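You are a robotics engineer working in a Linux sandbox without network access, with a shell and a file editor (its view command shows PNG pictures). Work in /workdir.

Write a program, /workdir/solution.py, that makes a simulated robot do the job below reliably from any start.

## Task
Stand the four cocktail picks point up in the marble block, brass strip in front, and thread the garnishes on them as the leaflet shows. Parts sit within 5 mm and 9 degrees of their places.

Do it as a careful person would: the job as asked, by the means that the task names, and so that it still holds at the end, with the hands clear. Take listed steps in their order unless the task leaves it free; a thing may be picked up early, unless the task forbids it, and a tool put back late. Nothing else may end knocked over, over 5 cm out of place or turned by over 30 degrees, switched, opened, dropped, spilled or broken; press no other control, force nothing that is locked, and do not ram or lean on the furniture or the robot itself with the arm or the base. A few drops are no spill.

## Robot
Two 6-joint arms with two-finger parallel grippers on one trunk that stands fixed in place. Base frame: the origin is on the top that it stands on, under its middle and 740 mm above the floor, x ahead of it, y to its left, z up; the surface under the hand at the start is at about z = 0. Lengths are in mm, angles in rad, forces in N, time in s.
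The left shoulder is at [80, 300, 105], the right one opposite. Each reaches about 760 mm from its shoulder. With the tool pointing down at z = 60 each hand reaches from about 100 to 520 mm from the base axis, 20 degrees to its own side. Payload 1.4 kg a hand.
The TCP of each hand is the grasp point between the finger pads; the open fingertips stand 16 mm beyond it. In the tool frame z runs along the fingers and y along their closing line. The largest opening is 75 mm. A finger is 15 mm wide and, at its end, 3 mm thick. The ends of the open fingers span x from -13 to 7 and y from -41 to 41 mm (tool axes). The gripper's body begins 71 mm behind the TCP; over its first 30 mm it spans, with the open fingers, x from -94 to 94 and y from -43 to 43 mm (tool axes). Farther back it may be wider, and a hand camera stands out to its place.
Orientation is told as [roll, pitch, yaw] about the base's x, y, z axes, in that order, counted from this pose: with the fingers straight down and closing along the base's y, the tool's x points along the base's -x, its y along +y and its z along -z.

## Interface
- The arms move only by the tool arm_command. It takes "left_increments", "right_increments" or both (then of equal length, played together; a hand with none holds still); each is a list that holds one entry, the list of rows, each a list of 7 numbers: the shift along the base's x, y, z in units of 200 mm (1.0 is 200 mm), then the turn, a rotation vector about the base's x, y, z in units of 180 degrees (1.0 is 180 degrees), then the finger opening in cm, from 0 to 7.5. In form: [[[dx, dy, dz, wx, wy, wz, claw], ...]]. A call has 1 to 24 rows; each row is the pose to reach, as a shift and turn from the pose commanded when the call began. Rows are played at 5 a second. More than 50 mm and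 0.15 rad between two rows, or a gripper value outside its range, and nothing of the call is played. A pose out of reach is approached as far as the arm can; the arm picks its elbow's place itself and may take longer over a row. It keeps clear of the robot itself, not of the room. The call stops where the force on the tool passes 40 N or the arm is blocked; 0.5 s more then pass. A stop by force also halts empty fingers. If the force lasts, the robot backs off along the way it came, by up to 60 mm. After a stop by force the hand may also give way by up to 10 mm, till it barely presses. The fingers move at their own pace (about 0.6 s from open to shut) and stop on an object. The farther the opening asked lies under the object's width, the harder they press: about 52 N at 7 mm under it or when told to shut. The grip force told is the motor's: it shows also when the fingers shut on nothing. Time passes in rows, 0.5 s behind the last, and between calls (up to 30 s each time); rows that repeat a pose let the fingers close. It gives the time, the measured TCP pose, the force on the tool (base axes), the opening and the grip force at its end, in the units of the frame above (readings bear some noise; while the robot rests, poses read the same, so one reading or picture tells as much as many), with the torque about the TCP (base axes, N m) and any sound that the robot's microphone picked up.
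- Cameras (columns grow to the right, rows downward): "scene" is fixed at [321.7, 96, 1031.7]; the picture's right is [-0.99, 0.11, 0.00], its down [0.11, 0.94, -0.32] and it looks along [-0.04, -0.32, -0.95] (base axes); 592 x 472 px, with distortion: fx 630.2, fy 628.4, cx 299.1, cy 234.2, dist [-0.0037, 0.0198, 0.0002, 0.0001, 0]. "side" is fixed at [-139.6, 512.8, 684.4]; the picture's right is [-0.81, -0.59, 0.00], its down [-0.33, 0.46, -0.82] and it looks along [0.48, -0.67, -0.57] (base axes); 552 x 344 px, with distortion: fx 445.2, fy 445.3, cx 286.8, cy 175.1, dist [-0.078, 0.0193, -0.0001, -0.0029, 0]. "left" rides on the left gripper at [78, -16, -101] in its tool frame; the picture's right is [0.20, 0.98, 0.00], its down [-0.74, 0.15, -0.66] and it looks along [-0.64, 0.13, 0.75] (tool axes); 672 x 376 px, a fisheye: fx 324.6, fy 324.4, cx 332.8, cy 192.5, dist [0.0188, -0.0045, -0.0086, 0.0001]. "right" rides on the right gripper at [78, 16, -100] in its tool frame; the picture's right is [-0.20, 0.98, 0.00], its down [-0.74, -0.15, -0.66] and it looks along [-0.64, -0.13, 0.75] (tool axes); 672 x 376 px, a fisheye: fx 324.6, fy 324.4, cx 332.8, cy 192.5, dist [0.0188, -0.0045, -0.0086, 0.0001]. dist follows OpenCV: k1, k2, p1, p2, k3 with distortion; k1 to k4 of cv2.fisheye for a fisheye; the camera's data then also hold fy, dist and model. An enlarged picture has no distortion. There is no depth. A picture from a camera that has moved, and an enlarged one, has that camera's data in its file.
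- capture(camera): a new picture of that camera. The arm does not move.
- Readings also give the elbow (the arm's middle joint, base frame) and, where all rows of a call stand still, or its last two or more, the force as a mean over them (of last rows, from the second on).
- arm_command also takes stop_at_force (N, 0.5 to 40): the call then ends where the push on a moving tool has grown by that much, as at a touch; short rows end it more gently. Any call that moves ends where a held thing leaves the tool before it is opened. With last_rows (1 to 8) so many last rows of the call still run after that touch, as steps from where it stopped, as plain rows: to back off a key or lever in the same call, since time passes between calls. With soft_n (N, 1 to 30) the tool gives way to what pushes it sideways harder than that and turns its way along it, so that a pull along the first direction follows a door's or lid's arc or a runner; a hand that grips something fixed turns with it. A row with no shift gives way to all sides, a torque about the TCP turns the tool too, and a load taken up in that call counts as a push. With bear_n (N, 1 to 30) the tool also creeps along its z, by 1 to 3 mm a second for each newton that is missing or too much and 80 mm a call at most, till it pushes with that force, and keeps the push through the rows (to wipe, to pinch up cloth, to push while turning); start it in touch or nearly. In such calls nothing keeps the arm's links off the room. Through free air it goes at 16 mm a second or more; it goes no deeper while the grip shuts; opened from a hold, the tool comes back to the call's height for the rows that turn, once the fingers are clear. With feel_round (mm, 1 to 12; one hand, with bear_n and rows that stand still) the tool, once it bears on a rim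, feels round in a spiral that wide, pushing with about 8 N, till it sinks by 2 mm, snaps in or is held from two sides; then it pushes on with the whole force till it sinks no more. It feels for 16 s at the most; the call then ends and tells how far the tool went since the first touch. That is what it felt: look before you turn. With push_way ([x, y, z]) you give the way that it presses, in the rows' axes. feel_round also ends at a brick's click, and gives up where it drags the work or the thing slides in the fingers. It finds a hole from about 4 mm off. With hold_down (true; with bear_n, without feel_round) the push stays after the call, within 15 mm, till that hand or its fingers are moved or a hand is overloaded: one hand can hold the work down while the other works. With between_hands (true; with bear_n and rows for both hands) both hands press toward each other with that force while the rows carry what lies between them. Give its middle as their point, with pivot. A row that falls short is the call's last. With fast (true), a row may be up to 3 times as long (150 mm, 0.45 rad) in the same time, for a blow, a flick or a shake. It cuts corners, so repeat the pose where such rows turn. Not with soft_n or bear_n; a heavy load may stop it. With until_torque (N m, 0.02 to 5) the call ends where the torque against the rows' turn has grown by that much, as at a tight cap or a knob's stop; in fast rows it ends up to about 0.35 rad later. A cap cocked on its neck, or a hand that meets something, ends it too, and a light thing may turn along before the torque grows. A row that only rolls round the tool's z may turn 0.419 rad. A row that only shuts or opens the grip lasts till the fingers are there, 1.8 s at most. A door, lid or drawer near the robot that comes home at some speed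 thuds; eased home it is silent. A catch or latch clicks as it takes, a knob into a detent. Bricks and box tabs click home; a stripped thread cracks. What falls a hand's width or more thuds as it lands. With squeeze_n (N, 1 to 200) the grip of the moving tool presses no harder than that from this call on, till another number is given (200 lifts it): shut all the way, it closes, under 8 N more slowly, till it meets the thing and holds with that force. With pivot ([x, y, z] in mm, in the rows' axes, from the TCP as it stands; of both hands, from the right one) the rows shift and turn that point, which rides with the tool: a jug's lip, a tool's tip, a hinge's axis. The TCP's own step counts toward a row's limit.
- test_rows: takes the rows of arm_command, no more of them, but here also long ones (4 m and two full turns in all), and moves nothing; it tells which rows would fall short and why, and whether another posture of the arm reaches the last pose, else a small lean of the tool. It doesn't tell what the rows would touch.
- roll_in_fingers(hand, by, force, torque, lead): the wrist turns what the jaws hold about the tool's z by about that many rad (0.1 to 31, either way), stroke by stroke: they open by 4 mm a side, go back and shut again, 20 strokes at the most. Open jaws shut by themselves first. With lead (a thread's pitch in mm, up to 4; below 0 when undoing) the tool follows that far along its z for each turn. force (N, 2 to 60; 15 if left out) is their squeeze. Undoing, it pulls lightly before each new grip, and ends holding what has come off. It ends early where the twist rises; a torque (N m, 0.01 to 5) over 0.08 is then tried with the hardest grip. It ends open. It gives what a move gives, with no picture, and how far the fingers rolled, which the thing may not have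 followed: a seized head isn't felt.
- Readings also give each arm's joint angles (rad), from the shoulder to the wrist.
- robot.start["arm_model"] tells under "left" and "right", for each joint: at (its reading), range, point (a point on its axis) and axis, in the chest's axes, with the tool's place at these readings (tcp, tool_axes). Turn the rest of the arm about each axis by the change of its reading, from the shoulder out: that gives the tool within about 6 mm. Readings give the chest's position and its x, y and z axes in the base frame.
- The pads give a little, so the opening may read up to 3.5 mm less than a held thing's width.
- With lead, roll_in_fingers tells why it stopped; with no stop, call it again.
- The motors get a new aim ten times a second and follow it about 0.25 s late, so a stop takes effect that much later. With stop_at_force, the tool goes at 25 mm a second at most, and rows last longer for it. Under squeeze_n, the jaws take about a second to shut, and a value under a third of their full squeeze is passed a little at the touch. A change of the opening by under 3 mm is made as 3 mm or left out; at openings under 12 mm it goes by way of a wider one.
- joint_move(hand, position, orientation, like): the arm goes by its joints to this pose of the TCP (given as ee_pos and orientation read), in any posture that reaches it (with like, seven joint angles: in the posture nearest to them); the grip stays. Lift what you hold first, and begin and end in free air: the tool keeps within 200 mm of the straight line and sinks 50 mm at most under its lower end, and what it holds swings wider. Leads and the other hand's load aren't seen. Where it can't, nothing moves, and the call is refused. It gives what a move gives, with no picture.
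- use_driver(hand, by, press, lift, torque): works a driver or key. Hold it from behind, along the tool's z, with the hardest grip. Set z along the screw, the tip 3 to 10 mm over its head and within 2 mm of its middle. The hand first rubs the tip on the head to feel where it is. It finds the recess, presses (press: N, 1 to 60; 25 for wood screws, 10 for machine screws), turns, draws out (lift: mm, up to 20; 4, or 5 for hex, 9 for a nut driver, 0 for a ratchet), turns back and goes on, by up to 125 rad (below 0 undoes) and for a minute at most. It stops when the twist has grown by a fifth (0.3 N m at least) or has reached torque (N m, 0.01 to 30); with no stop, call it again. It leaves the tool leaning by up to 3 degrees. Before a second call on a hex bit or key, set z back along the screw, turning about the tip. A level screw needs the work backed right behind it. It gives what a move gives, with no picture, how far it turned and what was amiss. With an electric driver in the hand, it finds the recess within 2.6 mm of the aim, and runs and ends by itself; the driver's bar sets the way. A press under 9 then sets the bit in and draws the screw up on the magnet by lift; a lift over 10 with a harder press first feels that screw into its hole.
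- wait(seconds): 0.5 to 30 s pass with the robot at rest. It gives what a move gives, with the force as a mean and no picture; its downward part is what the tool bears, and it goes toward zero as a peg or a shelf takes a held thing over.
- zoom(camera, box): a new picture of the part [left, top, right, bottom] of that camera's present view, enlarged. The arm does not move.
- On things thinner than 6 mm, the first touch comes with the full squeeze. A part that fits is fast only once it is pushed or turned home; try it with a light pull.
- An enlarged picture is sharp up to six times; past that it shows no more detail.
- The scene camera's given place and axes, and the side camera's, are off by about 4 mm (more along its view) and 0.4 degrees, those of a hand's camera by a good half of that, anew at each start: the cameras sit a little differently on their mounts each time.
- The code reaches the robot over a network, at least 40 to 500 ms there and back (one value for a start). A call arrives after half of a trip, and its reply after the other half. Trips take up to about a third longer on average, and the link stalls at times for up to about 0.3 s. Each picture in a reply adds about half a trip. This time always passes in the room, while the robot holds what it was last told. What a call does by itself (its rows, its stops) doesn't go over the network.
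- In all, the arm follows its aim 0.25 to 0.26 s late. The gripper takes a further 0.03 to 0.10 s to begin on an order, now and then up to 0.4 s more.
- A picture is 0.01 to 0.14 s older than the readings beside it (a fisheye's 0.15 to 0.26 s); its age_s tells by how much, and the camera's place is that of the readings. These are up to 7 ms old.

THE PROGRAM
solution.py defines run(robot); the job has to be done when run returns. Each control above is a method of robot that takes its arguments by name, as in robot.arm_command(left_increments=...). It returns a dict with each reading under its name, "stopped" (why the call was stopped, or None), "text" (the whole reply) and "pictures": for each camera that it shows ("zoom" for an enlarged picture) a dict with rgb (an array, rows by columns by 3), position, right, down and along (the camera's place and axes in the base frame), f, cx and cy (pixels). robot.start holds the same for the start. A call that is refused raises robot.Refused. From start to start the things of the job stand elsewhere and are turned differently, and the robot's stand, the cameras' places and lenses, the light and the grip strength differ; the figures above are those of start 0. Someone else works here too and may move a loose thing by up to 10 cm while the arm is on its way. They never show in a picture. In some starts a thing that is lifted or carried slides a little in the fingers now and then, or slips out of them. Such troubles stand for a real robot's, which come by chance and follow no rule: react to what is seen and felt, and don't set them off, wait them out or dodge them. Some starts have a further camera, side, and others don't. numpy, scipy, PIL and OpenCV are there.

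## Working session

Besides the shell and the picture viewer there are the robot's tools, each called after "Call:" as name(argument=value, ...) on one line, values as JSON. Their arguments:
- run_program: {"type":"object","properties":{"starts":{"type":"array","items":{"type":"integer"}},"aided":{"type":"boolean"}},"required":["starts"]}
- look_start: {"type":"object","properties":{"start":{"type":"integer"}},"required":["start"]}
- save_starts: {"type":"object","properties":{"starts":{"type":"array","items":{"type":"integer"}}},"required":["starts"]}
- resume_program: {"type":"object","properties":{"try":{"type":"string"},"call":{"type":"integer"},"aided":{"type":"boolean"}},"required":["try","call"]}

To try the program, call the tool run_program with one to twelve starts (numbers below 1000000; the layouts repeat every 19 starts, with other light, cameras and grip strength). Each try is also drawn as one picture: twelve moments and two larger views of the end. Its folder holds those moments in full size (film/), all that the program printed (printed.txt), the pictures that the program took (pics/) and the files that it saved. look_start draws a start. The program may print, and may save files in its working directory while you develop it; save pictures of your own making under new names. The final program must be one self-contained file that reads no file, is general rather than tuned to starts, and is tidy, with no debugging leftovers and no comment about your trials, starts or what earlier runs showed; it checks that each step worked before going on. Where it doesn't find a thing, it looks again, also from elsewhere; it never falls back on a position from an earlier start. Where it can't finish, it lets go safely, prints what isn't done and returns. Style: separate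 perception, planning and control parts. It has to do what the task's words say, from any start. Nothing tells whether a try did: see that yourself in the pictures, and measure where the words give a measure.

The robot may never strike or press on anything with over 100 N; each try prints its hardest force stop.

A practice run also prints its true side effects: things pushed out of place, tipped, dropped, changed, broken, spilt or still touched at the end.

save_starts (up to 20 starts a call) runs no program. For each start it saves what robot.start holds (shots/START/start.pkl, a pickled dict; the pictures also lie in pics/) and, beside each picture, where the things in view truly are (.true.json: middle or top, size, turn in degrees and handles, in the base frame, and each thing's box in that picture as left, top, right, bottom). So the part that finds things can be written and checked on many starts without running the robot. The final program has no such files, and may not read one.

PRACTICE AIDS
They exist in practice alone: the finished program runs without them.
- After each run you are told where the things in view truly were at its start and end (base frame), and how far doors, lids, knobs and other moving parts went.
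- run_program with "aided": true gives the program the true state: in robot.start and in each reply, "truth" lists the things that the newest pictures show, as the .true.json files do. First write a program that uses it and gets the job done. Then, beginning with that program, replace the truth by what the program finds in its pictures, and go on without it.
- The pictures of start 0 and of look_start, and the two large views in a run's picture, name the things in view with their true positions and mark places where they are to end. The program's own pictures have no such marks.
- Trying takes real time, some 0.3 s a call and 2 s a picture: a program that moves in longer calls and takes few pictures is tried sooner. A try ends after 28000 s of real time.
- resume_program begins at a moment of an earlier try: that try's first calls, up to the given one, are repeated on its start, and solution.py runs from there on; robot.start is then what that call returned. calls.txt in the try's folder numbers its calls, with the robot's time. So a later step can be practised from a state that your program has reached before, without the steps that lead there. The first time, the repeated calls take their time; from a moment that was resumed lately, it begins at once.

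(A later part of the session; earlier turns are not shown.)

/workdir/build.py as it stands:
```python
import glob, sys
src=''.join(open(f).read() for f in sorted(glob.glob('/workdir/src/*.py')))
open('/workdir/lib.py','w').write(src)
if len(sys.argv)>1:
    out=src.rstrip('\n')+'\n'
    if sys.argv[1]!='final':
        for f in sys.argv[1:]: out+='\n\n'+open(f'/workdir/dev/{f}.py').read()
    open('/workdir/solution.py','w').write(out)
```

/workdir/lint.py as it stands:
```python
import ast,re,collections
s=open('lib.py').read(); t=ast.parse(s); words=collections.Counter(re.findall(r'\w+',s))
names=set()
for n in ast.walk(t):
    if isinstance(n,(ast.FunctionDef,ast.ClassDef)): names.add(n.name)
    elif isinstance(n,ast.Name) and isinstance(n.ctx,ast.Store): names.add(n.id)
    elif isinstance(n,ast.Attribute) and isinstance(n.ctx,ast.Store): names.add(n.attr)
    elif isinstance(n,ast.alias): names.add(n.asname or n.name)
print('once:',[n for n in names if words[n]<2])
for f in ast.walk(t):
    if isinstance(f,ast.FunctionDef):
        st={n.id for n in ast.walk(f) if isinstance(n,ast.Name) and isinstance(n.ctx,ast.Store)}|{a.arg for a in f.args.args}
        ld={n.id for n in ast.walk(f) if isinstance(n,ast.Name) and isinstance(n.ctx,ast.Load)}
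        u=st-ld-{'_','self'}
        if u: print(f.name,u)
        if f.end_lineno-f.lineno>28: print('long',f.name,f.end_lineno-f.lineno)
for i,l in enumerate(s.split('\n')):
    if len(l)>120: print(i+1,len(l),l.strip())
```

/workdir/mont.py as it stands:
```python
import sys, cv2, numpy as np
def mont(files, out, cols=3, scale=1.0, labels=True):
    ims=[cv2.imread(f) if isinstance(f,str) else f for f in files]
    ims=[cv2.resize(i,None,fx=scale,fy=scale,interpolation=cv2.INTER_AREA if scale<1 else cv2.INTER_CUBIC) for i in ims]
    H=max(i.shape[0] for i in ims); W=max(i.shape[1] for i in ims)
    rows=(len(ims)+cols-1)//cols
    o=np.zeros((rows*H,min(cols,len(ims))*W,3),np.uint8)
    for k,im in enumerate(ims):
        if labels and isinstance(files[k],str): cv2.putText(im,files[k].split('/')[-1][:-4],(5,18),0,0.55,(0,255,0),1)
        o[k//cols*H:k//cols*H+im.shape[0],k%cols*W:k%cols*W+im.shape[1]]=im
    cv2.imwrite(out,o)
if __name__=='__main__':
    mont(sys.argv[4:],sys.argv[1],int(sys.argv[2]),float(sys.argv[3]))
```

```bash
cd /workdir && cat src/d_find.py
```

```text
# ======================================================================================
# Perception: finding and measuring things
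# ======================================================================================

SEEN, HALF_SEEN, GLIMPSED = 0.42, 0.32, 0.24  # shares of a thing's edges that show


def loosened(thing, level, height, yaw=0.0, lean=0.0):
    """The thing with more doubt about its pose."""
    spread = np.kron(np.eye(2), thing.pose.R.T) * [level, level, height, lean, lean, yaw * bool(thing.shape.yaws)]
    spread[:3, 3:] = skew(min(thing.shape.height / 2, PIVOT_HEIGHT) * UP) @ spread[3:, 3:]
    return thing._replace(doubt=thing.doubt + spread @ spread.T)


def as_gripped(thing, tool, opening):
    """The thing in the tool's frame, once the fingers have centred it, squared it up and squashed it."""
    pose = tool.inverse() @ thing.pose
    axes, middle = swing(pose.R[:, 1], np.array([0.0, 1.0, 0.0])) @ pose.R, thing.shape.height / 2 * UP
    shape = thing.shape if thing.shape is PICK else thing.shape.squashed(opening + 1.1)
    doubt = np.diag([0.6, 0.8, 0.4, 0.015, 0.015, 0.015 * bool(shape.yaws)]) ** 2
    return Thing(shape, Pose(pose.outward(middle) * [1, 0, 1] - axes @ middle, axes), doubt)


def slid(thing, shift, lean):
    """The held thing with doubt about how it has slid and turned between the fingers."""
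    spread = np.diag([shift, 0.1 * shift, shift, 0.1 * lean, lean, 0.1 * lean * bool(thing.shape.yaws)])
    spread[:3, 3:] = skew(thing.shape.height / 2 * UP) @ spread[3:, 3:]
    return thing._replace(doubt=thing.doubt + spread @ spread.T)


def nudged(pose, change):
    return pose @ Pose(change[..., :3], turn(change[..., 3:]))


def shown_edges(shape, pose, view, others):
    """The points and directions, in the shape's frame, of those of its edges that the view shows."""
    points, directions = shape.edges(pose.inward(view.pose.p))
    shown = view.shows(pose.outward(points), others=others)
    return points[shown], directions[shown]


def likely_changes(thing, views, others, freedom, count):
    """Tries poses within the thing's doubt; gives the best few, as multiples of the freedom."""
    outlines = []
    for view in views:
        points, directions = shown_edges(thing.shape, thing.pose, view, others)
        if len(points) > 5:
            every = 1 + len(points) // 100
            points, ends = points[::every], (points + directions)[::every]
            normals = doubled(view.project(thing.pose.outward(ends)) - view.project(thing.pose.outward(points)))
            outlines.append((view, points, normals, view.slopes(0.5 * view.scale(thing.pose.p))))

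    def merits(changes):
        poses, total = nudged(thing.pose, changes @ freedom.T), 0.0
        for view, points, normals, slopes in outlines:
            pixels = view.project(points @ poses.R.swapaxes(1, 2) + poses.p[:, None])
            total += (edge_strength(sample(slopes, pixels)) * normals).sum((1, 2))
        return total / max(1, sum(len(outline[1]) for outline in outlines)) - 0.01 * length(changes) ** 2

    scatter = np.random.default_rng(0).normal(size=(max(1500, 500 * count), 6))
    felt = length(freedom[:3].T) + length(freedom[3:].T) * length(thing.shape.bounds.corners).max()
    changes = 1.3 * scatter * (felt > 0.3)
    merit, best = np.concatenate([merits(batch) for batch in np.split(changes, len(changes) // 500)]), []
    while len(best) < count and merit.max() > -1:
        top = changes[merit.argmax()]
        near = top + scatter[:150] * (felt > 0.3) / np.maximum(1.5 * felt, 2)
        best.append(near[merits(near).argmax()])
        merit[length((changes - top) * felt) < 2] = -1
    return best


def edge_misses(shape, pose, view, others, reach):
    """For each shown edge point: the way to the picture's edge, its trust, and its slope by the pose."""
    points, directions = shown_edges(shape, pose, view, others)
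    if len(points) == 0:
        return np.zeros(0), np.zeros(0), np.zeros((0, 6))
    scale, pixels = view.scale(pose.outward(points.mean(0))), view.project(pose.outward(points))
    by_shift = (view.project(pose.outward(points[:, None] + 0.1 * np.eye(3))) - pixels[:, None]) / 0.1
    along = unit(np.einsum("ni,nij->nj", directions, by_shift))
    normals = along[:, ::-1] * [1, -1]
    reach = max(reach * scale, 0.8)
    steps = np.arange(-int(2.5 * reach) - 1, int(2.5 * reach) + 2)
    slopes = sample(view.slopes(0.15 * scale), pixels[:, None] + steps[:, None] * normals[:, None])
    steep = np.sqrt(slopes[..., 0])
    before, here, after = steep[:, :-2], steep[:, 1:-1], steep[:, 2:]
    ways = steps[1:-1] + (after - before) / np.maximum(2 * (2 * here - before - after), 1e-3)
    strength = (edge_strength(slopes[:, 1:-1]) * doubled(along)[:, None]).sum(-1).clip(0)
    trust = strength * (here > np.maximum(before, after)) * np.exp(-0.5 * (ways / reach) ** 2)
    chosen = np.arange(len(points)), (trust * np.sqrt(here)).argmax(1)
    push = np.einsum("nij,nj->ni", by_shift, normals) / scale
    return ways[chosen] / scale, trust[chosen], np.c_[push, np.cross(points, push)]


def measure(thing, views, others=(), guesses=3):
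    """Fits the thing's edges to the views. Gives the thing, and the share of its edges that were seen."""
    variances, directions = np.linalg.eigh(thing.doubt)
    freedom, fits = directions * np.sqrt(variances.clip(0)), []
    for change in likely_changes(thing, views, others, freedom, 1 if len(views) > 2 else guesses):
        for reach in (1.0, 0.7, 0.5, 0.35, 0.35):
            pose = nudged(thing.pose, freedom @ change)
            normal, pull, trusts = np.eye(6), -change, []
            for view in views:
                ways, trust, slope = edge_misses(thing.shape, pose, view, others, reach)
                noise = np.hypot(0.08, 0.25 / view.scale(pose.p))
                weighted = (slope @ freedom).T * trust / (max(len(trust), 40) * noise ** 2)
                normal, pull = normal + weighted @ slope @ freedom, pull + weighted @ ways
                trusts.extend(trust)
            change = change + np.linalg.solve(normal, pull)
        support = sum(trusts) / max(len(trusts), 15)
        fitted = Thing(thing.shape, nudged(thing.pose, freedom @ change), freedom @ np.linalg.solve(normal, freedom.T))
        fits.append((support - 0.005 * change @ change, fitted, support))
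    return max(fits, key=lambda fit: fit[0])[1:]


class Pairing:
    """The held thing and what it goes on or in, measured together in two views.

    The near view, from the working hand, shows them where the arm takes them to be; the side view
    shows them where the survey has them. The offset between the two is found along with both poses.
    """

    HELD, SEAT = NEAR, SIDE = 0, 1
    OFFSET_DOUBT = 2.2 ** 2 * np.eye(3)

    def __init__(self, held, seat, near, side, others):
        self.things, self.views, self.others = (held, seat), (near, side), others
        self.change, self.doubt = np.zeros(15), block_diag(held.doubt, seat.doubt, self.OFFSET_DOUBT)

    @property
    def offset(self):
        return self.change[12:]

    def _slope(self, thing, view):
        slope = np.eye(6, 15, 6 * thing)
        slope[:3, 12:] = (thing - view) * self.things[thing].pose.R.T
        return slope

    def expected(self, thing, view):
        """One of the things as one of the views should show it."""
        (shape, pose, _), slope = self.things[thing], self._slope(thing, view)
        return Thing(shape, nudged(pose, slope @ self.change), slope @ self.doubt @ slope.T)

    def observe(self, thing, view, guesses=3, least=SEEN):
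        """Takes in what one view shows of one thing. Tells whether it shows it."""
        others = [*self.others, self.expected(1 - thing, view), *self.views[1 - view].screens]
        before = self.expected(thing, view)
        after, support = measure(before, [self.views[view]], others, guesses)
        if support > least:
            step = before.pose.inverse() @ after.pose
            gain = self.doubt @ self._slope(thing, view).T @ np.linalg.pinv(before.doubt, 1e-10)
            self.change = self.change + gain @ np.r_[step.p, turn_between(np.eye(3), step.R)]
            self.doubt = self.doubt + gain @ (after.doubt - before.doubt) @ gain.T
        return support > least


def colour_of(thing, views):
    """The thing's hue, saturation and brightness, against the white of each picture."""
    middle, colours = thing.shape.height / 2 * UP, []
    for view in views:
        rim, _ = thing.shape.edges(thing.pose.inward(view.pose.p))
        spots = thing.pose.outward(middle + (rim - middle) * np.array([0.5, 0.65, 0.8])[:, None, None])
        colours.extend(sample(view.rgb, view.project(spots)).reshape(-1, 3) / view.white)
    return cv2.cvtColor(np.median(colours, axis=0).astype(np.float32)[None, None], cv2.COLOR_RGB2HSV)[0, 0]


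def has_its_colour(thing, views):
    if thing.shape.colour is None:
        return True
    hue, saturation, brightness = colour_of(thing, views)
    (low, high), (palest, fullest), darkest = thing.shape.colour
    return (hue - low) % 360 <= high - low and palest <= saturation <= fullest and brightness >= darkest


def is_there(thing, support, views):
    """Whether enough of the thing's edges show; fewer do if its colour shows as well."""
    return support > SEEN or (support > GLIMPSED and thing.shape.colour is not None and has_its_colour(thing, views))


def overlaps(thing, others):
    middle = middle_of(thing)
    return any(solid.distance(other.pose.inward(middle)) < 4 for other in others for solid in other.shape.solids)


def find_lie(thing, views, others):
    """Fits the garnish in every way that it may lie. Gives the best fit, and the share of its edges seen."""
    fits = []
    for lean in (0, 50, 70, 90):
        axes = turn([0, lean * DEG, 0])
        shape = thing.shape.tumbled(axes) if lean else thing.shape
        for yaw in np.arange(0, 360 if lean % 90 else 180, 20) * DEG:
            guess = loosened(centred(shape, middle_of(thing), turn(yaw * UP)), 1.5, 1.5, 0.15, 0.15)
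            fitted, support = measure(guess, views, others)
            fits.append((centred(thing.shape, middle_of(fitted), fitted.pose.R @ axes), support))
    return max(fits, key=lambda fit: fit[1])


class Survey:
    """Finds things anywhere on the table, by their edges in top views made from many pictures."""

    STEP, COARSE = 1.25, 8  # mm a cell; cells between the points that are projected exactly
    CORNER, CELLS = np.array([60.0, -640.0]), (56 * 8, 80 * 8)

    def __init__(self, views):
        self.views, self._levels = views, {}
        coarse = np.stack(np.meshgrid(*(np.arange(n // self.COARSE) for n in self.CELLS)), -1)
        self.grid = self.CORNER + ((coarse + 0.5) * self.COARSE - 0.5) * self.STEP

    @staticmethod
    def sharpness(view, points):
        """How well the view shows level detail at these points."""
        sight = view.pose.p - points
        return view.shows(points, margin=3.0) * (200 * sight[..., 2] / length(sight) ** 2) ** 2

    def best_views(self, point, count=6):
        sharpness = np.array([self.sharpness(view, point[None])[0] for view in self.views])
        return [self.views[index] for index in np.argsort(-sharpness)[:count] if sharpness[index] > 0]

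    def views_round(self, thing, others, count=5):
        """Some of the views that show the thing, from as many sides as there are."""
        views = [view for view in self.best_views(middle_of(thing), 12)
                 if view.shows(corners(thing), others=others).mean() > 0.6]
        views.sort(key=lambda view: bearing(thing.pose.p - view.pose.p))
        return [views[index] for index in np.linspace(0, len(views) - 1, min(count, len(views))).round().astype(int)]

    def level(self, z):
        """The edges at this height, as a mean over the views."""
        if z not in self._levels:
            points, total, weights = np.insert(self.grid, 2, z, axis=-1), 0.0, 0.05
            for view in self.views:
                weight = cv2.resize(self.sharpness(view, points).astype(np.float32), self.CELLS)[..., None]
                top_view = sample(view.tones, cv2.resize(view.project(points), self.CELLS))
                total, weights = total + weight * edge_strength(slope_field(top_view, 0.9)), weights + weight
            self._levels[z] = total / weights
        return self._levels[z]

    def guesses(self, shape, z):
        """Poses at which the edges of the shape's top match, the best first."""
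        points, directions = shape.edges(1e4 * UP)
        top = points[:, 2] > shape.height - 12.5
        points, directions, heights = points[top], directions[top], 3 * np.round((z + points[top, 2]) / 3)
        yaws = np.arange(*shape.yaws, 4 / shape.radius) if shape.yaws else [0.0]
        half, score, best_yaw = int(shape.radius / self.STEP) + 2, 0.0, 0.0
        for yaw in yaws:
            R, match = turn(yaw * UP), 0.0
            columns, rows = np.round((points @ R.T)[:, :2] / self.STEP).astype(int).T + half
            for height in np.unique(heights):
                pattern = np.zeros((2 * half + 1, 2 * half + 1, 2), np.float32)
                np.add.at(pattern, (rows, columns), doubled(directions @ R.T) * (heights == height)[:, None])
                match += sum(cv2.filter2D(self.level(height)[..., k], -1, pattern[..., k] / len(points),
                                          borderType=cv2.BORDER_CONSTANT) for k in (0, 1))
            score, best_yaw = np.maximum(score, match), np.where(match > score, yaw, best_yaw)
        while score.max() > 0.1:
            _, _, _, cell = cv2.minMaxLoc(score)
            yield Pose([*(self.CORNER + self.STEP * np.array(cell)), z], turn(best_yaw[cell[::-1]] * UP))
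            cv2.circle(score, cell, 8, 0, -1)

    def check(self, thing, known):
        """Measures a thing that may stand at a known place."""
        views = self.best_views(thing.pose.outward(min(thing.shape.height, COLLAR_TOP) * UP))
        if not views or not has_its_colour(thing, views):
            return thing, 0.0
        return measure(loosened(thing, 1.5, 1.5, 0.05, 0.04), views, known)

    def find(self, shape, z, count=1, known=(), least=SEEN):
        """Up to so many things of this shape that stand at this height, the surest first."""
        fits = []
        for pose in islice(self.guesses(shape, z), 60):
            taken = [*known, *(thing for thing, support in fits if support > 0.6)]
            views = self.best_views(pose.outward(shape.height * UP))
            thing = loosened(Thing(shape, pose), 2.0, 2.5, 2 / shape.radius)
            if len(views) > 1 and not overlaps(thing, taken) and has_its_colour(thing, views):
                fits.append(measure(thing, views, known))
            if len(fits) > count + 2:
                break
        found = []
        for thing, support in sorted(fits, key=lambda fit: -fit[1]):
            if support > least and not overlaps(thing, found):
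                found.append(thing)
        return found[:count]


class Scene:
    """Where the things of the job were last seen."""

    def __init__(self):
        self.survey = self.block = self.holder = self.tray = None
        self.loose, self.stacks = [], [[] for _ in RECIPE]
        self.laid_out = None  # the places of the loose parts that nothing has touched

    def things(self, without=None):
        things = [self.block, self.holder, self.tray, *self.loose, *sum(self.stacks, [])]
        return [thing for thing in things if thing is not None and thing is not without]

    def is_stray(self, thing):
        return not any(length(place - thing.pose.p) < 5 for place in self.laid_out)

    def take_out(self, thing):
        self.loose = [other for other in self.loose if other is not thing]
        self.laid_out = [place for place in self.laid_out if length(place - thing.pose.p) >= 5]

    def missing(self):
        """The seats and shapes that are still to be set, in the leaflet's order."""
        return [(seat, shapes[layer]) for layer in range(len(RECIPE[0])) for seat, shapes in enumerate(RECIPE)
                if layer >= len(self.stacks[seat])]

    def hole(self, seat):
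        return self.block.pose.outward([*BLOCK_SEATS[seat, :2], BLOCK_TOP])

    def seated_pick(self, seat):
        return Thing(PICK, self.block.pose @ Pose(BLOCK_SEATS[seat]))

    def goal(self, seat):
        """The place of the next part at this seat of the block."""
        height = sum(COLLAR_TOP if thing.shape is PICK else thing.shape.height for thing in self.stacks[seat])
        return self.block.pose @ Pose(BLOCK_SEATS[seat] + height * UP)

    def mouth(self, seat):
        """Where the next part's foot enters: the top of the hole, or the pick's point."""
        return self.seated_pick(seat).pose.outward(PICK_LENGTH * UP) if self.stacks[seat] else self.hole(seat)

    def take_in(self, survey):
        """Finds everything anew."""
        blocks = survey.find(BLOCK, 0.0)
        if not blocks:
            raise Setback("the marble block is not seen")
        self.survey, self.block, self.tray, self.loose = survey, blocks[0], None, []
        self.holder = next(iter(survey.find(HOLDER, self.block.pose.p[2], 1, blocks)), None)
        self._find_stacks(survey)
        if self.holder is not None:
            self._find_picks(survey)
        self._find_garnishes(survey, (self.holder or self.block).pose.p[2])
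        if self.laid_out is None:
            self.laid_out = [thing.pose.p for thing in self.loose]

    def _find_stacks(self, survey):
        """Measures the parts that are known to be set, and looks whether one more is on each stack."""
        counts, self.stacks = [len(stack) for stack in self.stacks], [[] for _ in RECIPE]
        for seat, (shapes, count) in enumerate(zip(RECIPE, counts)):
            for layer, shape in enumerate(shapes[:count + 1]):
                thing, support = survey.check(Thing(shape, self.goal(seat)), self.things())
                if layer < count or support > GLIMPSED:
                    self.stacks[seat].append(thing)

    def _find_picks(self, survey):
        seats = self.holder.pose.outward(HOLDER_SEATS)
        picks = [survey.check(Thing(PICK, Pose(seat)), self.things()) for seat in seats]
        self.loose += [pick for pick, support in picks if support > GLIMPSED]

    def _find_garnishes(self, survey, table):
        """Looks for standing ones on the tray first; for any that are not there, on every top and on their side."""
        for pose in islice(survey.guesses(TRAY, table), 1):
            self.tray, _ = survey.check(Thing(TRAY, pose), [self.block])
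        wanted, floors = [shape for _, shape in self.missing()], (TRAY_FLOOR, 0.0, BLOCK_TOP, HOLDER_TOP)
        for least, floor, lying in product((SEEN, HALF_SEEN), floors, (False, True)):
            for shape in TUMBLERS if lying else GARNISHES:
                lacking = wanted.count(shape) - sum(thing.shape is shape for thing in self.loose)
                if lacking:
                    sought = shape.tumbled(turn([0, 90 * DEG, 0])) if lying else shape
                    found = survey.find(sought, table + floor, lacking, self.things(), least)
                    self.loose += [centred(shape, middle_of(thing)) if lying else thing for thing in found]
```

```bash
cd /workdir && cat src/f_plan.py; cat dev/log.py dev/drop.py dev/dropplan.py; cat t73.py
```

```text
# ======================================================================================
# Planning
# ======================================================================================

CLEAR_HEIGHT = 145.0  # whatever the hand carries passes over the picks' points at this height
LIFT = 28.0  # a thing is lifted straight up by this much
CLOSING_STEP = 3.0  # under a light squeeze the fingers shut in such steps
AMPLE_ROOM, LINK_RADIUS, BODY_RADIUS = 15.0, 50.0, 41.0
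NEAREST_WRIST, LEAST_SLACK, AMPLE_SLACK = 70.0, 0.04, 0.15
SURVEY_STATIONS = [  # the arm's bearing, reach and height, the hand's heading from that bearing, and its tilt
    (0, 330, 165, 0, 15), (8, 330, 175, -45, 5), (12, 250, 240, -45, 0), (15, 240, 165, -90, -10),
    (5, 170, 190, -15, 0), (22, 210, 240, 80, -10), (15, 300, 165, 85, 10), (25, 330, 165, 40, 20),
    (25, 250, 280, -10, 0), (25, 300, 165, -90, 20), (30, 190, 165, -85, 10), (35, 160, 165, -10, 0),
    (45, 240, 200, 40, -10), (62, 260, 215, -25, 0), (60, 190, 165, -65, 0), (54, 300, 240, -80, 0),
    (40, 340, 165, -35, 20), (20, 330, 165, 0, 32)]

LOOKOUT = np.array([225.0, 205.0, 245.0])  # the left hand's post
OUTLOOKS = [(0, [0, 0, 0]), (14, [60, 10, 20]), (7, [0, -15, 55])]  # turns of the survey, with shifts of that post

Choice = namedtuple("Choice", "merit plan")
Source = namedtuple("Source", "place tool_axes")  # where and how a thing was taken
Surroundings = namedtuple("Surroundings", "points right_limit heading")


def upright_holds(shape):
    """Poses of a standing thing in the tilted tool's frame: a pick held by its shaft, a garnish low down."""
    heights = (COLLAR_TOP + 6, COLLAR_TOP + 28) if shape is PICK else (min(shape.height / 5, 4),)
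    for (rank, height), tilt in product(enumerate(heights), range(20, 44, 3)):
        axes = tool_axes(0.0, tilt * DEG)
        yield Choice(-rank - abs(tilt - 28) / 5, Pose([-1.5, 0, height] - axes @ FINGER_CORNER, axes).inverse())


def open_heading(place):
    """The right hand's heading at which the left camera sees in between its fingers."""
    return bearing(LOOKOUT - place) - 125 * DEG


def grip_width(shape):
    return 2 * SHAFT_RADIUS if shape is PICK else shape.width


def free_opening(shape):
    """An opening that clears the thing, and from which a closing step ends just far enough inside it."""
    steps = 4 if shape.width > 45 else 5
    return max(grip_width(shape) + steps * CLOSING_STEP - 1.6, 22)


def hand_distance(tool, opening, points, most):
    """How near the hand and its camera come to the points, if that is less than the most."""
    points = points[length(points - tool.outward([0, 0, -70])) < 160 + most]
    for part in (*hand_things(tool, opening), Thing(HAND_CAMERA, tool)):
        near = part.pose.inward(points)
        near = near[part.shape.bounds.distance(near) < most]
        most = min(solid.distance(near).min(initial=most) for solid in part.shape.solids)
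    return most


class Planner:
    """Chooses tool poses that the arm reaches and that keep it clear of everything else."""

    def __init__(self, calibration):
        self.calibration, self.kinematics = calibration, calibration.kinematics
        self.base = self.kinematics.pivots[0]

    def slack(self, postures):
        """How far the postures are from a joint's limit; none is left where the wrist is nearly over the base."""
        wrist_reach = length((self.kinematics.chain(postures)[1][..., 3, :] - self.base)[..., :2])
        return self.kinematics.slack(self.calibration.motors(postures)) * (wrist_reach > NEAREST_WRIST)

    def raised(self, pose, z):
        """The pose at another height, leaning or also moved away from the base if the wrist needs that."""
        outward = unit((pose.p - self.base) * [1, 1, 0])
        options = np.array(sorted(product(range(0, 40, 2), range(0, 120, 12)), key=sum))  # degrees and mm
        swivel = self.kinematics.solve(pose)[0]
        for batch in np.split(options, 10):
            leans, shifts = turn(batch[:, :1] * DEG * np.cross(outward, UP)), batch[:, 1:] * outward
            poses = Pose([*pose.p[:2], z] + shifts, leans @ pose.R)
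            postures = self.kinematics.solve(poses)
            for index in np.flatnonzero((self.slack(postures) > LEAST_SLACK) & ~(abs(postures[:, 0] - swivel) > 0.5)):
                return Pose(poses.p[index], poses.R[index])
        raise Setback("no pose in reach above the place")

    def way_up(self, pose, z):
        """Poses that lead from this one up to a height, as straight as the wrist allows."""
        return [self.raised(pose, level) for level in np.arange(z, pose.p[2] + 8, -19)[::-1]]

    def survey_poses(self, lowest, veer):
        """Poses above everything from which the hand camera sees the work area from all sides."""
        return [self.raised(Pose(self.base + reach * turn((angle + veer) * DEG * UP)[:, 0],
                                 tool_axes((angle + veer + heading) * DEG, tilt * DEG)), max(height, lowest))
                for angle, reach, height, heading, tilt in SURVEY_STATIONS]

    def parking_pose(self):
        return max(self.survey_poses(CLEAR_HEIGHT, 0), key=lambda pose: pose.p[2])

    def lookout_pose(self, post, place):
        """The left hand's pose at the post from which its camera sees the place between the open fingers."""
        return self.raised(Pose(post, tool_axes(bearing(place - post) - 2 * DEG, 32 * DEG)), post[2])

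    def surroundings(self, thing, others, heading):
        """Points on all that stands round the thing, the y beyond which there may be a wall, and the best heading."""
        marks = self.calibration.landmarks[self.calibration.landmarks[:, 2] > 45]
        crowded = (length(marks[:, None] - marks) < 25).sum(1) > 4
        skins = [other.pose.outward(other.shape.skin) for other in others
                 if length((other.pose.p - thing.pose.p)[:2]) > 10]
        rightmost = np.vstack([thing.pose.outward(thing.shape.skin), *skins])[:, 1].min()
        return Surroundings(np.vstack([marks[crowded], *skins]), min(self.base[1] - 105, rightmost - 45), heading)

    def room(self, posture, opening, surroundings):
        """The least room that the arm has, in this posture, to its surroundings and to the robot's own body."""
        tool, pivots, _ = self.kinematics.chain(posture)
        hand = corners(*hand_things(tool, opening), Thing(HAND_CAMERA, tool))
        room = min(AMPLE_ROOM, min(hand[:, 1].min(), pivots[2:, 1].min() - LINK_RADIUS) - surroundings.right_limit)
        low = surroundings.points[:, 2] < 14  # only the fingertips come near these, and need less room
        room = hand_distance(tool, opening, surroundings.points[~low], room)
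        room = 2.5 * hand_distance(tool, opening, surroundings.points[low], room / 2.5)
        tool, pivots, _ = self.kinematics.chain(self.calibration.motors(posture))
        mast, column, upper_arm = (0 * UP, 450 * UP), (self.base * [1, 1, 0], self.base), pivots[1:3]
        body = np.vstack([np.linspace(*ends, 25) for ends in (mast, column, upper_arm)])
        return hand_distance(tool, opening, body, room + BODY_RADIUS) - BODY_RADIUS

    def best_spin(self, thing, hold, rise, surroundings):
        """Of the poses in which the thing looks the same, the best to have it in this hold, and its merit.

        The hand has room and reach there and up to the rise above.
        """
        spins = np.arange(0, 360, 90 if thing.shape.yaws else 7.5)[:, None] * DEG * UP
        poses = thing.pose @ Pose(0 * spins, turn(spins))
        tools = (poses @ hold.inverse()).shifted([[0 * UP], [rise * UP]])
        postures = self.kinematics.solve(tools)
        slack = self.slack(postures).min(0)
        ease = 1 - AMPLE_SLACK / slack.clip(0.005, AMPLE_SLACK) - 3 * wrap(tools.yaw - surroundings.heading) ** 2
        best, opening = Choice(-np.inf, None), free_opening(thing.shape)
        for index in np.argsort(-ease):
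            if slack[index] > 0 and ease[index] > best.merit:
                room = min(self.room(posture, opening, surroundings) for posture in postures[:, index])
                merit = ease[index] + 3 * (1 - AMPLE_ROOM / max(room, 1))
                if room > 1 and merit > best.merit:
                    best = Choice(merit, Pose(poses.p[index], poses.R[index]))
        return best

    def taking(self, thing, goal, rise, others):
        """The thing as spun for the best hold that serves both here and at the goal, and that hold."""
        placed, best = Thing(thing.shape, goal), Choice(-np.inf, None)
        here = self.surroundings(thing, others, bearing(thing.pose.p - self.base))
        there = self.surroundings(placed, others, open_heading(goal.p))
        for merit, hold in upright_holds(thing.shape):
            spin = self.best_spin(thing, hold, LIFT, here)
            merit += spin.merit + self.best_spin(placed, hold, rise, there).merit
            if merit > best.merit:
                best = Choice(merit, (Thing(thing.shape, spin.plan), hold))
        return best.plan

    def setting(self, held, goal, rise, others):
        """The pose in which the held thing is best set at the goal; None if it can't be as it is held."""
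        placed = Thing(held.shape, goal)
        return self.best_spin(placed, held.pose, rise, self.surroundings(placed, others, open_heading(goal.p))).plan

    def returning(self, held, source, others):
        """The tool's pose that has the held thing back where it came from, as upright as the arm allows."""
        righting = turn_between(np.eye(3), swing(source.tool_axes @ held.pose.axis, UP))
        surroundings = self.surroundings(Thing(held.shape, Pose(source.place)), others, None)
        for share in np.linspace(1, 0, 11):
            tool = Pose(0 * UP, turn(share * righting) @ source.tool_axes)
            thing = held._replace(pose=tool @ held.pose)
            lowest = corners(thing, *hand_things(tool, free_opening(held.shape)))[:, 2].min()
            tool = tool.shifted(source.place - [*thing.pose.p[:2], lowest - 2])
            posture = self.kinematics.solve(tool)
            if self.slack(posture) > 0 and self.room(posture, free_opening(held.shape), surroundings) > 1:
                break
        return tool

    def stances(self, thing, headings, floor, others):
        """The tool's poses, at any tilt, that have the thing between the pads and a free way down to it."""
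        surroundings, middle = self.surroundings(thing, others, None), middle_of(thing)
        points, opening = surroundings.points, free_opening(thing.shape) + CLOSING_STEP
        points = points[(points[:, 2] > middle[2] - 7) | (length(points - middle) > 35)]
        shadows = np.vstack([points - depth * UP for depth in (20, 40, 60, 80)])
        surroundings = surroundings._replace(points=np.vstack([points, shadows[shadows[:, 2] > middle[2] - 7]]))
        axes = tool_axes(*np.array(list(product(headings, np.arange(-50, 61, 5) * DEG))).T)
        tools = Pose(middle - axes @ PAD_MIDDLE, axes)
        postures = self.kinematics.solve(tools.shifted([[0 * UP], [LIFT * UP]]))
        slack = self.slack(postures).min(0)
        for index in np.flatnonzero(slack > LEAST_SLACK):
            tool = Pose(tools.p[index], axes[index])
            hand = corners(*hand_things(tool, opening), Thing(HAND_CAMERA, tool))
            if (hand[:, 2] > np.minimum(floor + 8, middle[2] - 8 + length(hand - middle) / 12)).all():
                room = self.room(postures[0, index], opening, surroundings)
                if room > 1:
                    yield Choice(-AMPLE_SLACK / min(slack[index], AMPLE_SLACK) - 3 * AMPLE_ROOM / room, tool)

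    def righting(self, thing, holder, others):
        """The tool's poses to take a fallen garnish and to stand it on the holder, where the hand can tilt far.

        If no grip serves for that, the garnish is laid there so that the next one does.
        """
        floor, headings = holder.pose.p[2] + TRAY_FLOOR, np.arange(0, 360, 15) * DEG
        level_axis = thing.pose.R[:, 0] if thing.pose.axis[2] > 0.9 else thing.pose.axis
        square = bearing(level_axis) + headings[::6 if thing.shape.yaws else 1]
        spots = holder.pose.outward(HOLDER_FLATS + (max(thing.shape.height, thing.shape.width) / 2 + 3) * UP)
        rests = [rest for spot in spots for rest in self.stances(centred(thing.shape, spot), headings, floor, others)]
        best = Choice(-np.inf, None)
        for grip, rest in product(self.stances(thing, square, floor, others), rests):
            bore = rest.plan.R @ grip.plan.R.T @ thing.pose.axis
            lean, askew = np.arccos(np.abs([bore[2], bore @ unit((rest.plan.p - self.base) * [1, 1, 0])]).clip(0, 1))
            merit = grip.merit + rest.merit - min((lean / (9 * DEG)) ** 3, 15 + askew / (5 * DEG))
            if merit > best.merit:
                best = Choice(merit, (grip.plan, rest.plan))
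        return best.plan


import pickle, time, traceback
np.set_printoptions(precision=1, suppress=True, linewidth=200)
LOG = []; VIEWS = {}; NOTE = []; JOB = []; CALLS = [0]
def note(*a): NOTE.append(f'{CALLS[0]} ' + ' '.join(str(x) for x in a))
class Rec:
    def __init__(s, robot):
        s.r = robot; s.start = robot.start; s.Refused = robot.Refused; s.truth = None
        LOG.append(('start', {}, {k: v for k, v in robot.start.items()}))
    def __getattr__(s, n):
        def f(**k):
            r = getattr(s.r, n)(**k); CALLS[0] += 1
            LOG.append((n, k, {a: b for a, b in r.items() if a != 'pictures'}))
            if r.get('pictures'): s.truth = r.get('truth')
            if r.get('stopped'): note('STOPPED', r['stopped'])
            extra = [l for l in r['text'].split('\n') if not l.startswith(('clock', 'left', 'right_', 'chest', 'right joints allow', 'truth'))]
            if extra and n == 'arm_command': note('TEXT', ' / '.join(extra)[:300])
            return r
        return f
def plain(t): return (t.shape.name, t.pose.p, t.pose.R, t.doubt)
def _wrap():
    global measure
    init = View.__init__
    def vinit(self, picture, pose=None):
        init(self, picture, pose); self.n = CALLS[0]
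        VIEWS[self.n] = dict(picture=dict(picture, rgb=cv2.imencode('.png', picture['rgb'][:, :, ::-1])[1]), truth=JOB[0].truth)
    View.__init__ = vinit
    loc = Eye.locate
    def locate(self, view):
        loc(self, view); VIEWS[view.n].update(side=self.arm.side, motors=view.motors, play=view.play, opening=view.opening, tool=(view.tool.p, view.tool.R), pose=(view.pose.p, view.pose.R))
    Eye.locate = locate
    m = measure
    def measure(thing, views, others=(), *a, **k):
        out, su = m(thing, views, others, *a, **k)
        LOG.append(('measure', dict(before=plain(thing), views=[v.n for v in views], others=[plain(o) for o in others], by=traceback.extract_stack()[-2].name), dict(after=plain(out), support=su)))
        if len(views) == 1 or su > 0.2:
            H = turn(JOB[1].arm.tool.yaw * UP)
            note('  fit', traceback.extract_stack()[-2].name[:7], thing.shape.name, f'{su:.2f}', out.pose.p, 'd', (out.pose.p - thing.pose.p) @ H, 'lean', (out.pose.axis @ H)[:2] / DEG)
        return out, su
    for name in ('glide', 'settle', 'travel', 'fingers', 'dip'):
        def mk(name, f):
            def g(self, *a, **k):
                if not a: return f(self, *a, **k)
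                c = CALLS[0]; r = f(self, *a, **k); last = [l for l in LOG if l[0] == 'arm_command'][-1][2]
                if name == 'fingers': note(' fingers', a, k, '->', self.opening, last['right_grasp_force'])
                elif name in ('settle', 'dip'):
                    if name == 'settle': self.dev_place = a[1]
                    note(' ' + name, CALLS[0] - c, r, a[1], 'err', (self.tool.outward(a[0]) - self.dev_place) @ turn(self.tool.yaw * UP), 'F', last['right_force'], 'op', self.opening)
                else:
                    pose = [x for x in a if isinstance(x, Pose)][-1]; H = turn(pose.yaw * UP)
                    pt = JOB[1].held.pose.p if JOB[1].held else FINGER_CORNER
                    note(' ' + name, CALLS[0] - c, r, pose.outward(pt), 'err', (self.tool.outward(pt) - pose.outward(pt)) @ H, 'F', last['right_force'], 'op', self.opening)
                return r
            return g
        setattr(Arm, name, mk(name, getattr(Arm, name)))
    ji = Job.__init__
    def jinit(self, robot): JOB.append(self); ji(self, robot)
    Job.__init__ = jinit
    tk = Job.take
    def take(self, thing, hold):
        g = thing.pose @ hold.inverse(); note('== TAKE', thing.shape.name, thing.pose.p, 'tilt', round(np.arccos(-g.R[2, 2]) / DEG), 'heading', round(g.yaw / DEG)); return tk(self, thing, hold)
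    Job.take = take
    st = Planner.setting
    def setting(self, held, *a):
        r = st(self, held, *a); note('== PUT', held.shape.name, 'heading', r and round(Pose(0, r.R @ held.pose.R.T).yaw / DEG)); return r
    Planner.setting = setting
    ti = Scene.take_in
    def take_in(self, survey):
        ti(self, survey); note('== SURVEY', [len(s) for s in self.stacks], [t.shape.name[:3] for t in self.loose])
    Scene.take_in = take_in
    cs = Job.check_seat
    def check_seat(self, seat):
        r = cs(self, seat); H = turn(self.arm.tool.yaw * UP); h = self.held.pose
        note(' SEAT offset', (r.goal - self.scene.goal(seat).p) @ H, 'miss', (self.arm.tool.outward(h.p) - r.mouth) @ H, 'held', h.outward(self.held.shape.height / 2 * UP), round(np.arctan2(h.axis[0], -h.axis[2]) / DEG, 1)); return r
    Job.check_seat = check_seat
    si = Setback.__init__
    def sinit(self, *a): si(self, *a); note('SETBACK', *a)
    Setback.__init__ = sinit
_wrap()
_run = run
def run(robot):
    JOB.append(Rec(robot)); t = time.time(); c = time.process_time()
    try: _run(JOB[0])
    except Exception: note(traceback.format_exc()); print(traceback.format_exc()[-100:])
    finally:
        pickle.dump(dict(log=LOG, views=VIEWS, errors=JOB[1].calibration.errors, landmarks=JOB[1].calibration.landmarks), open('log.pkl', 'wb'))
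        open('notes.txt', 'w').write('\n'.join(NOTE) + '\n')
        print('calls', CALLS[0], 'real', round(time.time() - t), 'cpu', round(time.process_time() - c), [n[:60] for n in NOTE if 'STOPPED' in n][:3])
DROP = dict(left=None)
_pr = Arm._play_rows
def _play_rows(self, aims, **options):
    if self.side == 'right' and DROP['left'] is not None and self.claw == 0:
        P = self.kinematics.pose(np.array([self.aim, *aims])).p; way = np.cumsum(length(np.diff(P, axis=0)))
        if way[-1] > DROP['left']:
            k = int(np.searchsorted(way, DROP['left'])); DROP['left'] = None
            if k > 20: _pr(self, aims[:k - 10]); aims = aims[k - 10:]; k = 10
            start, poses = self.kinematics.pose(self.aim), self.kinematics.pose(np.array(aims[:k + 2]))
            claw = np.where(np.arange(len(poses.p)) >= k, max(self.opening + 8, 16) / 10, 0)
            rows = np.c_[(poses.p - start.p) / 200, turn_between(start.R, poses.R) / np.pi, claw]
            self._read(self.robot.arm_command(right_increments=[rows.tolist()])); self.aim = np.array(aims[:k + 2][-1])
            self.claw = claw[-1] * 10; note('== DROPPED at', self.tool.p)
            return False
        DROP['left'] -= way[-1]
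    return _pr(self, aims, **options)
Arm._play_rows = _play_rows
_put = Job.put; PLAN = {}
def put(self, seat, shape):
    if not PLAN:
        PLAN['rng'] = np.random.default_rng(int(self.arm.robot.start['pictures']['scene']['rgb'].sum())); PLAN['at'] = list(PLAN['rng'].choice(np.arange(1, 13), 3, replace=False))
    n = len(self.scene.missing())
    if n in PLAN['at']:
        PLAN['at'].remove(n); DROP['left'] = PLAN['rng'].uniform(90, 115 + length((self.scene.goal(seat).p - self.arm.tool.p)[:2]) + 35)
    return _put(self, seat, shape)
Job.put = put
from dv import *
import glob
rng=np.random.default_rng(1)
def scene_of(r):
    sc=Scene(); sc.take_in(Survey(r.survey()))
    sc.loose=[t for t in sc.loose if t.shape is not PICK]
    for s in range(4): sc.stacks[s].append(sc.seated_pick(s))
    return sc
tl=lambda T: np.arctan2((turn(T.yaw*UP).T@T.axis)[0],-T.axis[2])/DEG
for d in sorted(glob.glob('runs/030*'))[int(sys.argv[1])::2]:
    r=Run(d[5:]); sc=scene_of(r); P=Planner(r.C); out=[]
    for k in range(4):
        src=[t for t in sc.loose if t.shape in TUMBLERS]; src=src[rng.integers(len(src))]; oth=sc.things(without=src)
        while True:
            p=src.pose.p+(sc.hole(rng.integers(4))-src.pose.p)*rng.uniform()+rng.normal(size=3)*12
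            b=sc.block.pose.inward(p); t=sc.tray.pose.inward(p)
            p[2]=sc.block.pose.p[2]+src.shape.width/2+(34 if abs(b[0])<128 and abs(b[1])<34 else 4 if abs(t[0])<140 and abs(t[1])<85 else 0)
            if all(s.distance(o.pose.inward(p))>src.shape.width/2-1.5 for o in oth for s in o.shape.solids): break
        yaw=rng.uniform(-90,90); th=centred(src.shape,p,turn(yaw*DEG*UP)@turn([0,(90 if src.shape.yaws else rng.uniform(75,105))*DEG,0]))
        t0=time.time(); plan=P.righting(th,sc.holder,oth)
        if plan is None: out.append(f'{src.shape.name[:3]} {p.round()} NONE'); continue
        g,e=plan; lean=np.arccos(abs((e.R@g.R.T@th.pose.axis)[2]))/DEG
        out.append(f'{src.shape.name[:3]} z{p[2]:.0f} b{yaw:.0f} g({g.yaw/DEG:.0f},{tl(g):.0f}) r({e.yaw/DEG:.0f},{tl(e):.0f}) lean{lean:.0f} {time.time()-t0:.0f}s')
        if lean>25:
            th=th._replace(pose=e@g.inverse()@th.pose); th=th._replace(pose=th.pose.shifted(-3*UP)); g,e=P.righting(th,sc.holder,oth)
            out[-1]+=f' THEN g({g.yaw/DEG:.0f},{tl(g):.0f}) r({e.yaw/DEG:.0f},{tl(e):.0f}) lean{np.arccos(abs((e.R@g.R.T@th.pose.axis)[2]))/DEG:.0f}'
    print(d[-4:],' | '.join(out),flush=True)
```

```bash
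cd /workdir && python3 build.py final && python3 lint.py; ls runs | tail -30; cat dv.py
```

```text
once: ['run', '__matmul__']
029_start1114
029_start1115
029_start1116
029_start1118
029_start1119
029_start1122
030_start1124
030_start1125
030_start1126
030_start1127
030_start1128
030_start1129
030_start1130
030_start1131
030_start1132
030_start1133
031_start183422
031_start260933
031_start391844
031_start455755
031_start47011
031_start578266
031_start634177
031_start729088
031_start846399
031_start990210
032_start1107
032_start1126
032_start47011
032_start606
from lib import *
import pickle,time,sys,json
from mont import mont
np.set_printoptions(precision=2,suppress=True,linewidth=200)
def dec(p): return dict(p,rgb=cv2.imdecode(p['rgb'],1)[:,:,::-1].copy())
def rp(r): return Pose(r['right_ee_pos'],Rotation.from_euler('xyz',r['right_orientation']).as_matrix()@FINGERS_DOWN)
def truth(s): return json.load(open(f'/workdir/shots/{s%19}/pics/000_scene.true.json'))['things']
def draw(view,things,others=(),k=1,flip=True,col=(0,255,0),im=None):
    if im is None: im=cv2.resize(view.rgb[:,:,::-1],None,fx=k,fy=k,interpolation=cv2.INTER_CUBIC)
    for t in things:
        P,_=shown_edges(t.shape,t.pose,view,others)
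        for u in view.project(t.pose.outward(P)): cv2.circle(im,tuple(np.round(((u+.5)*k-.5)*16).astype(int)),16,col,-1,cv2.LINE_AA,4)
    return im[::-1,::-1].copy() if flip else im
SH={s.name:s for s in (*GARNISHES,PICK,BLOCK,HOLDER,TRAY)}
def thing(t): return Thing(SH[t[0]],Pose(t[1],t[2]),t[3])
class Run:
    def __init__(s,name):
        s.name=name; D=pickle.load(open(f'/workdir/runs/{name}/log.pkl','rb')); s.D=D; s.log=D['log']; s.start=s.log[0][2]; s._v={}
        s.fits=[(k,r) for n,k,r in s.log if n=='measure']
        s.K=Kinematics(s.start,'right'); s.C=Calibration(s.K,rp(s.start).inverse()@camera_pose(s.start['pictures']['right'])); s.C.errors=D['errors']; s.C.landmarks=D['landmarks']
    def view(s,n):
        if n not in s._v:
            if len(s._v)>30: s._v.pop(next(iter(s._v)))
            d=s.D['views'][n]; v=View(dec(d['picture']),Pose(*d['pose']) if 'pose' in d else None); v.n=n; v.truth=d['truth']
            if 'tool' in d: v.tool=Pose(*d['tool']); v.opening=d['opening']; v.screens=hand_things(v.tool,v.opening); v.motors=d['motors']; v.play=d['play']
            s._v[n]=v
        return s._v[n]
    def survey(s,lo=0,hi=45): return [s.view(n) for n,d in s.D['views'].items() if 'pose' in d and d['picture'].get('model')=='fisheye' and lo<=n<hi and d.get('side')!='left']
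def ortho(v,o,ex,ey,nx,ny):
    g=np.asarray(o,float)+np.arange(nx)[None,:,None]*np.asarray(ex,float)+np.arange(ny)[:,None,None]*np.asarray(ey,float)
    return sample(v.rgb[:,:,::-1].copy(),v.project(g)), Survey.sharpness(v,g)
def mosaic(V,*a):
    t=0;w=1e-3
    for v in V: i,k=ortho(v,*a); t=t+i*k[...,None]**2; w=w+k[...,None]**2
    return (t/w).astype(np.uint8)
def old(run):
    L=pickle.load(open(f'/workdir/runs/{run}/log.pkl','rb')); st=L[0][2]; K=Kinematics(st,'right'); mount=rp(st).inverse()@camera_pose(st['pictures']['right'])
    S=[]; play=np.zeros(6); qp=None
    for l in L:
        r=l[2]
        if 'right_ee_pos' in r:
            q0=np.array(r['right_joint angles'])[K.JOINTS]; q=K.solve(rp(r),q0)
            if qp is not None: play=np.clip(play+(q-qp)/Calibration.PLAY,-1,1)
            qp=q
        if 'right' in r['pictures']:
            p=dec(r['pictures']['right']); v=View(p); v.motors=K.solve(camera_pose(p)@mount.inverse(),q); v.play=play; v.opening=75; S.append(v)
    return S
def relocate(V,C):
    for v in V: v.tool=C.kinematics.pose(C.joints(v.motors,v.play)); v.pose=v.tool@C.mount; v.screens=hand_things(v.tool,v.opening)
def moves(r):
    K=r.K; aim=rp(r.start); rd=lambda rep:(np.array(rep['right_joint angles'])[K.JOINTS]+K.solve(rp(rep),np.array(rep['right_joint angles'])[K.JOINTS]))/2
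    q=rd(r.start); qa=q; out=[]; n=-1
    for nm,k,rep in r.log:
        n+=nm!='measure'
        if nm!='arm_command': continue
        rows=np.array(k['right_increments'][0]); P=Pose(aim.p+rows[:,:3]*200,turn(rows[:,3:6]*np.pi)@aim.R); q1=rd(rep)
        A=K.solve(P,q1); out.append(dict(n=n,a0=qa,q0=q,A=A,a1=A[-1],q1=q1,F=rep['right_force'])); aim=Pose(P.p[-1],P.R[-1]); q,qa=q1,A[-1]
        if rep['stopped'] or 'out of reach' in rep['text']: aim=rp(rep); qa=q; out.pop()
    return out
```

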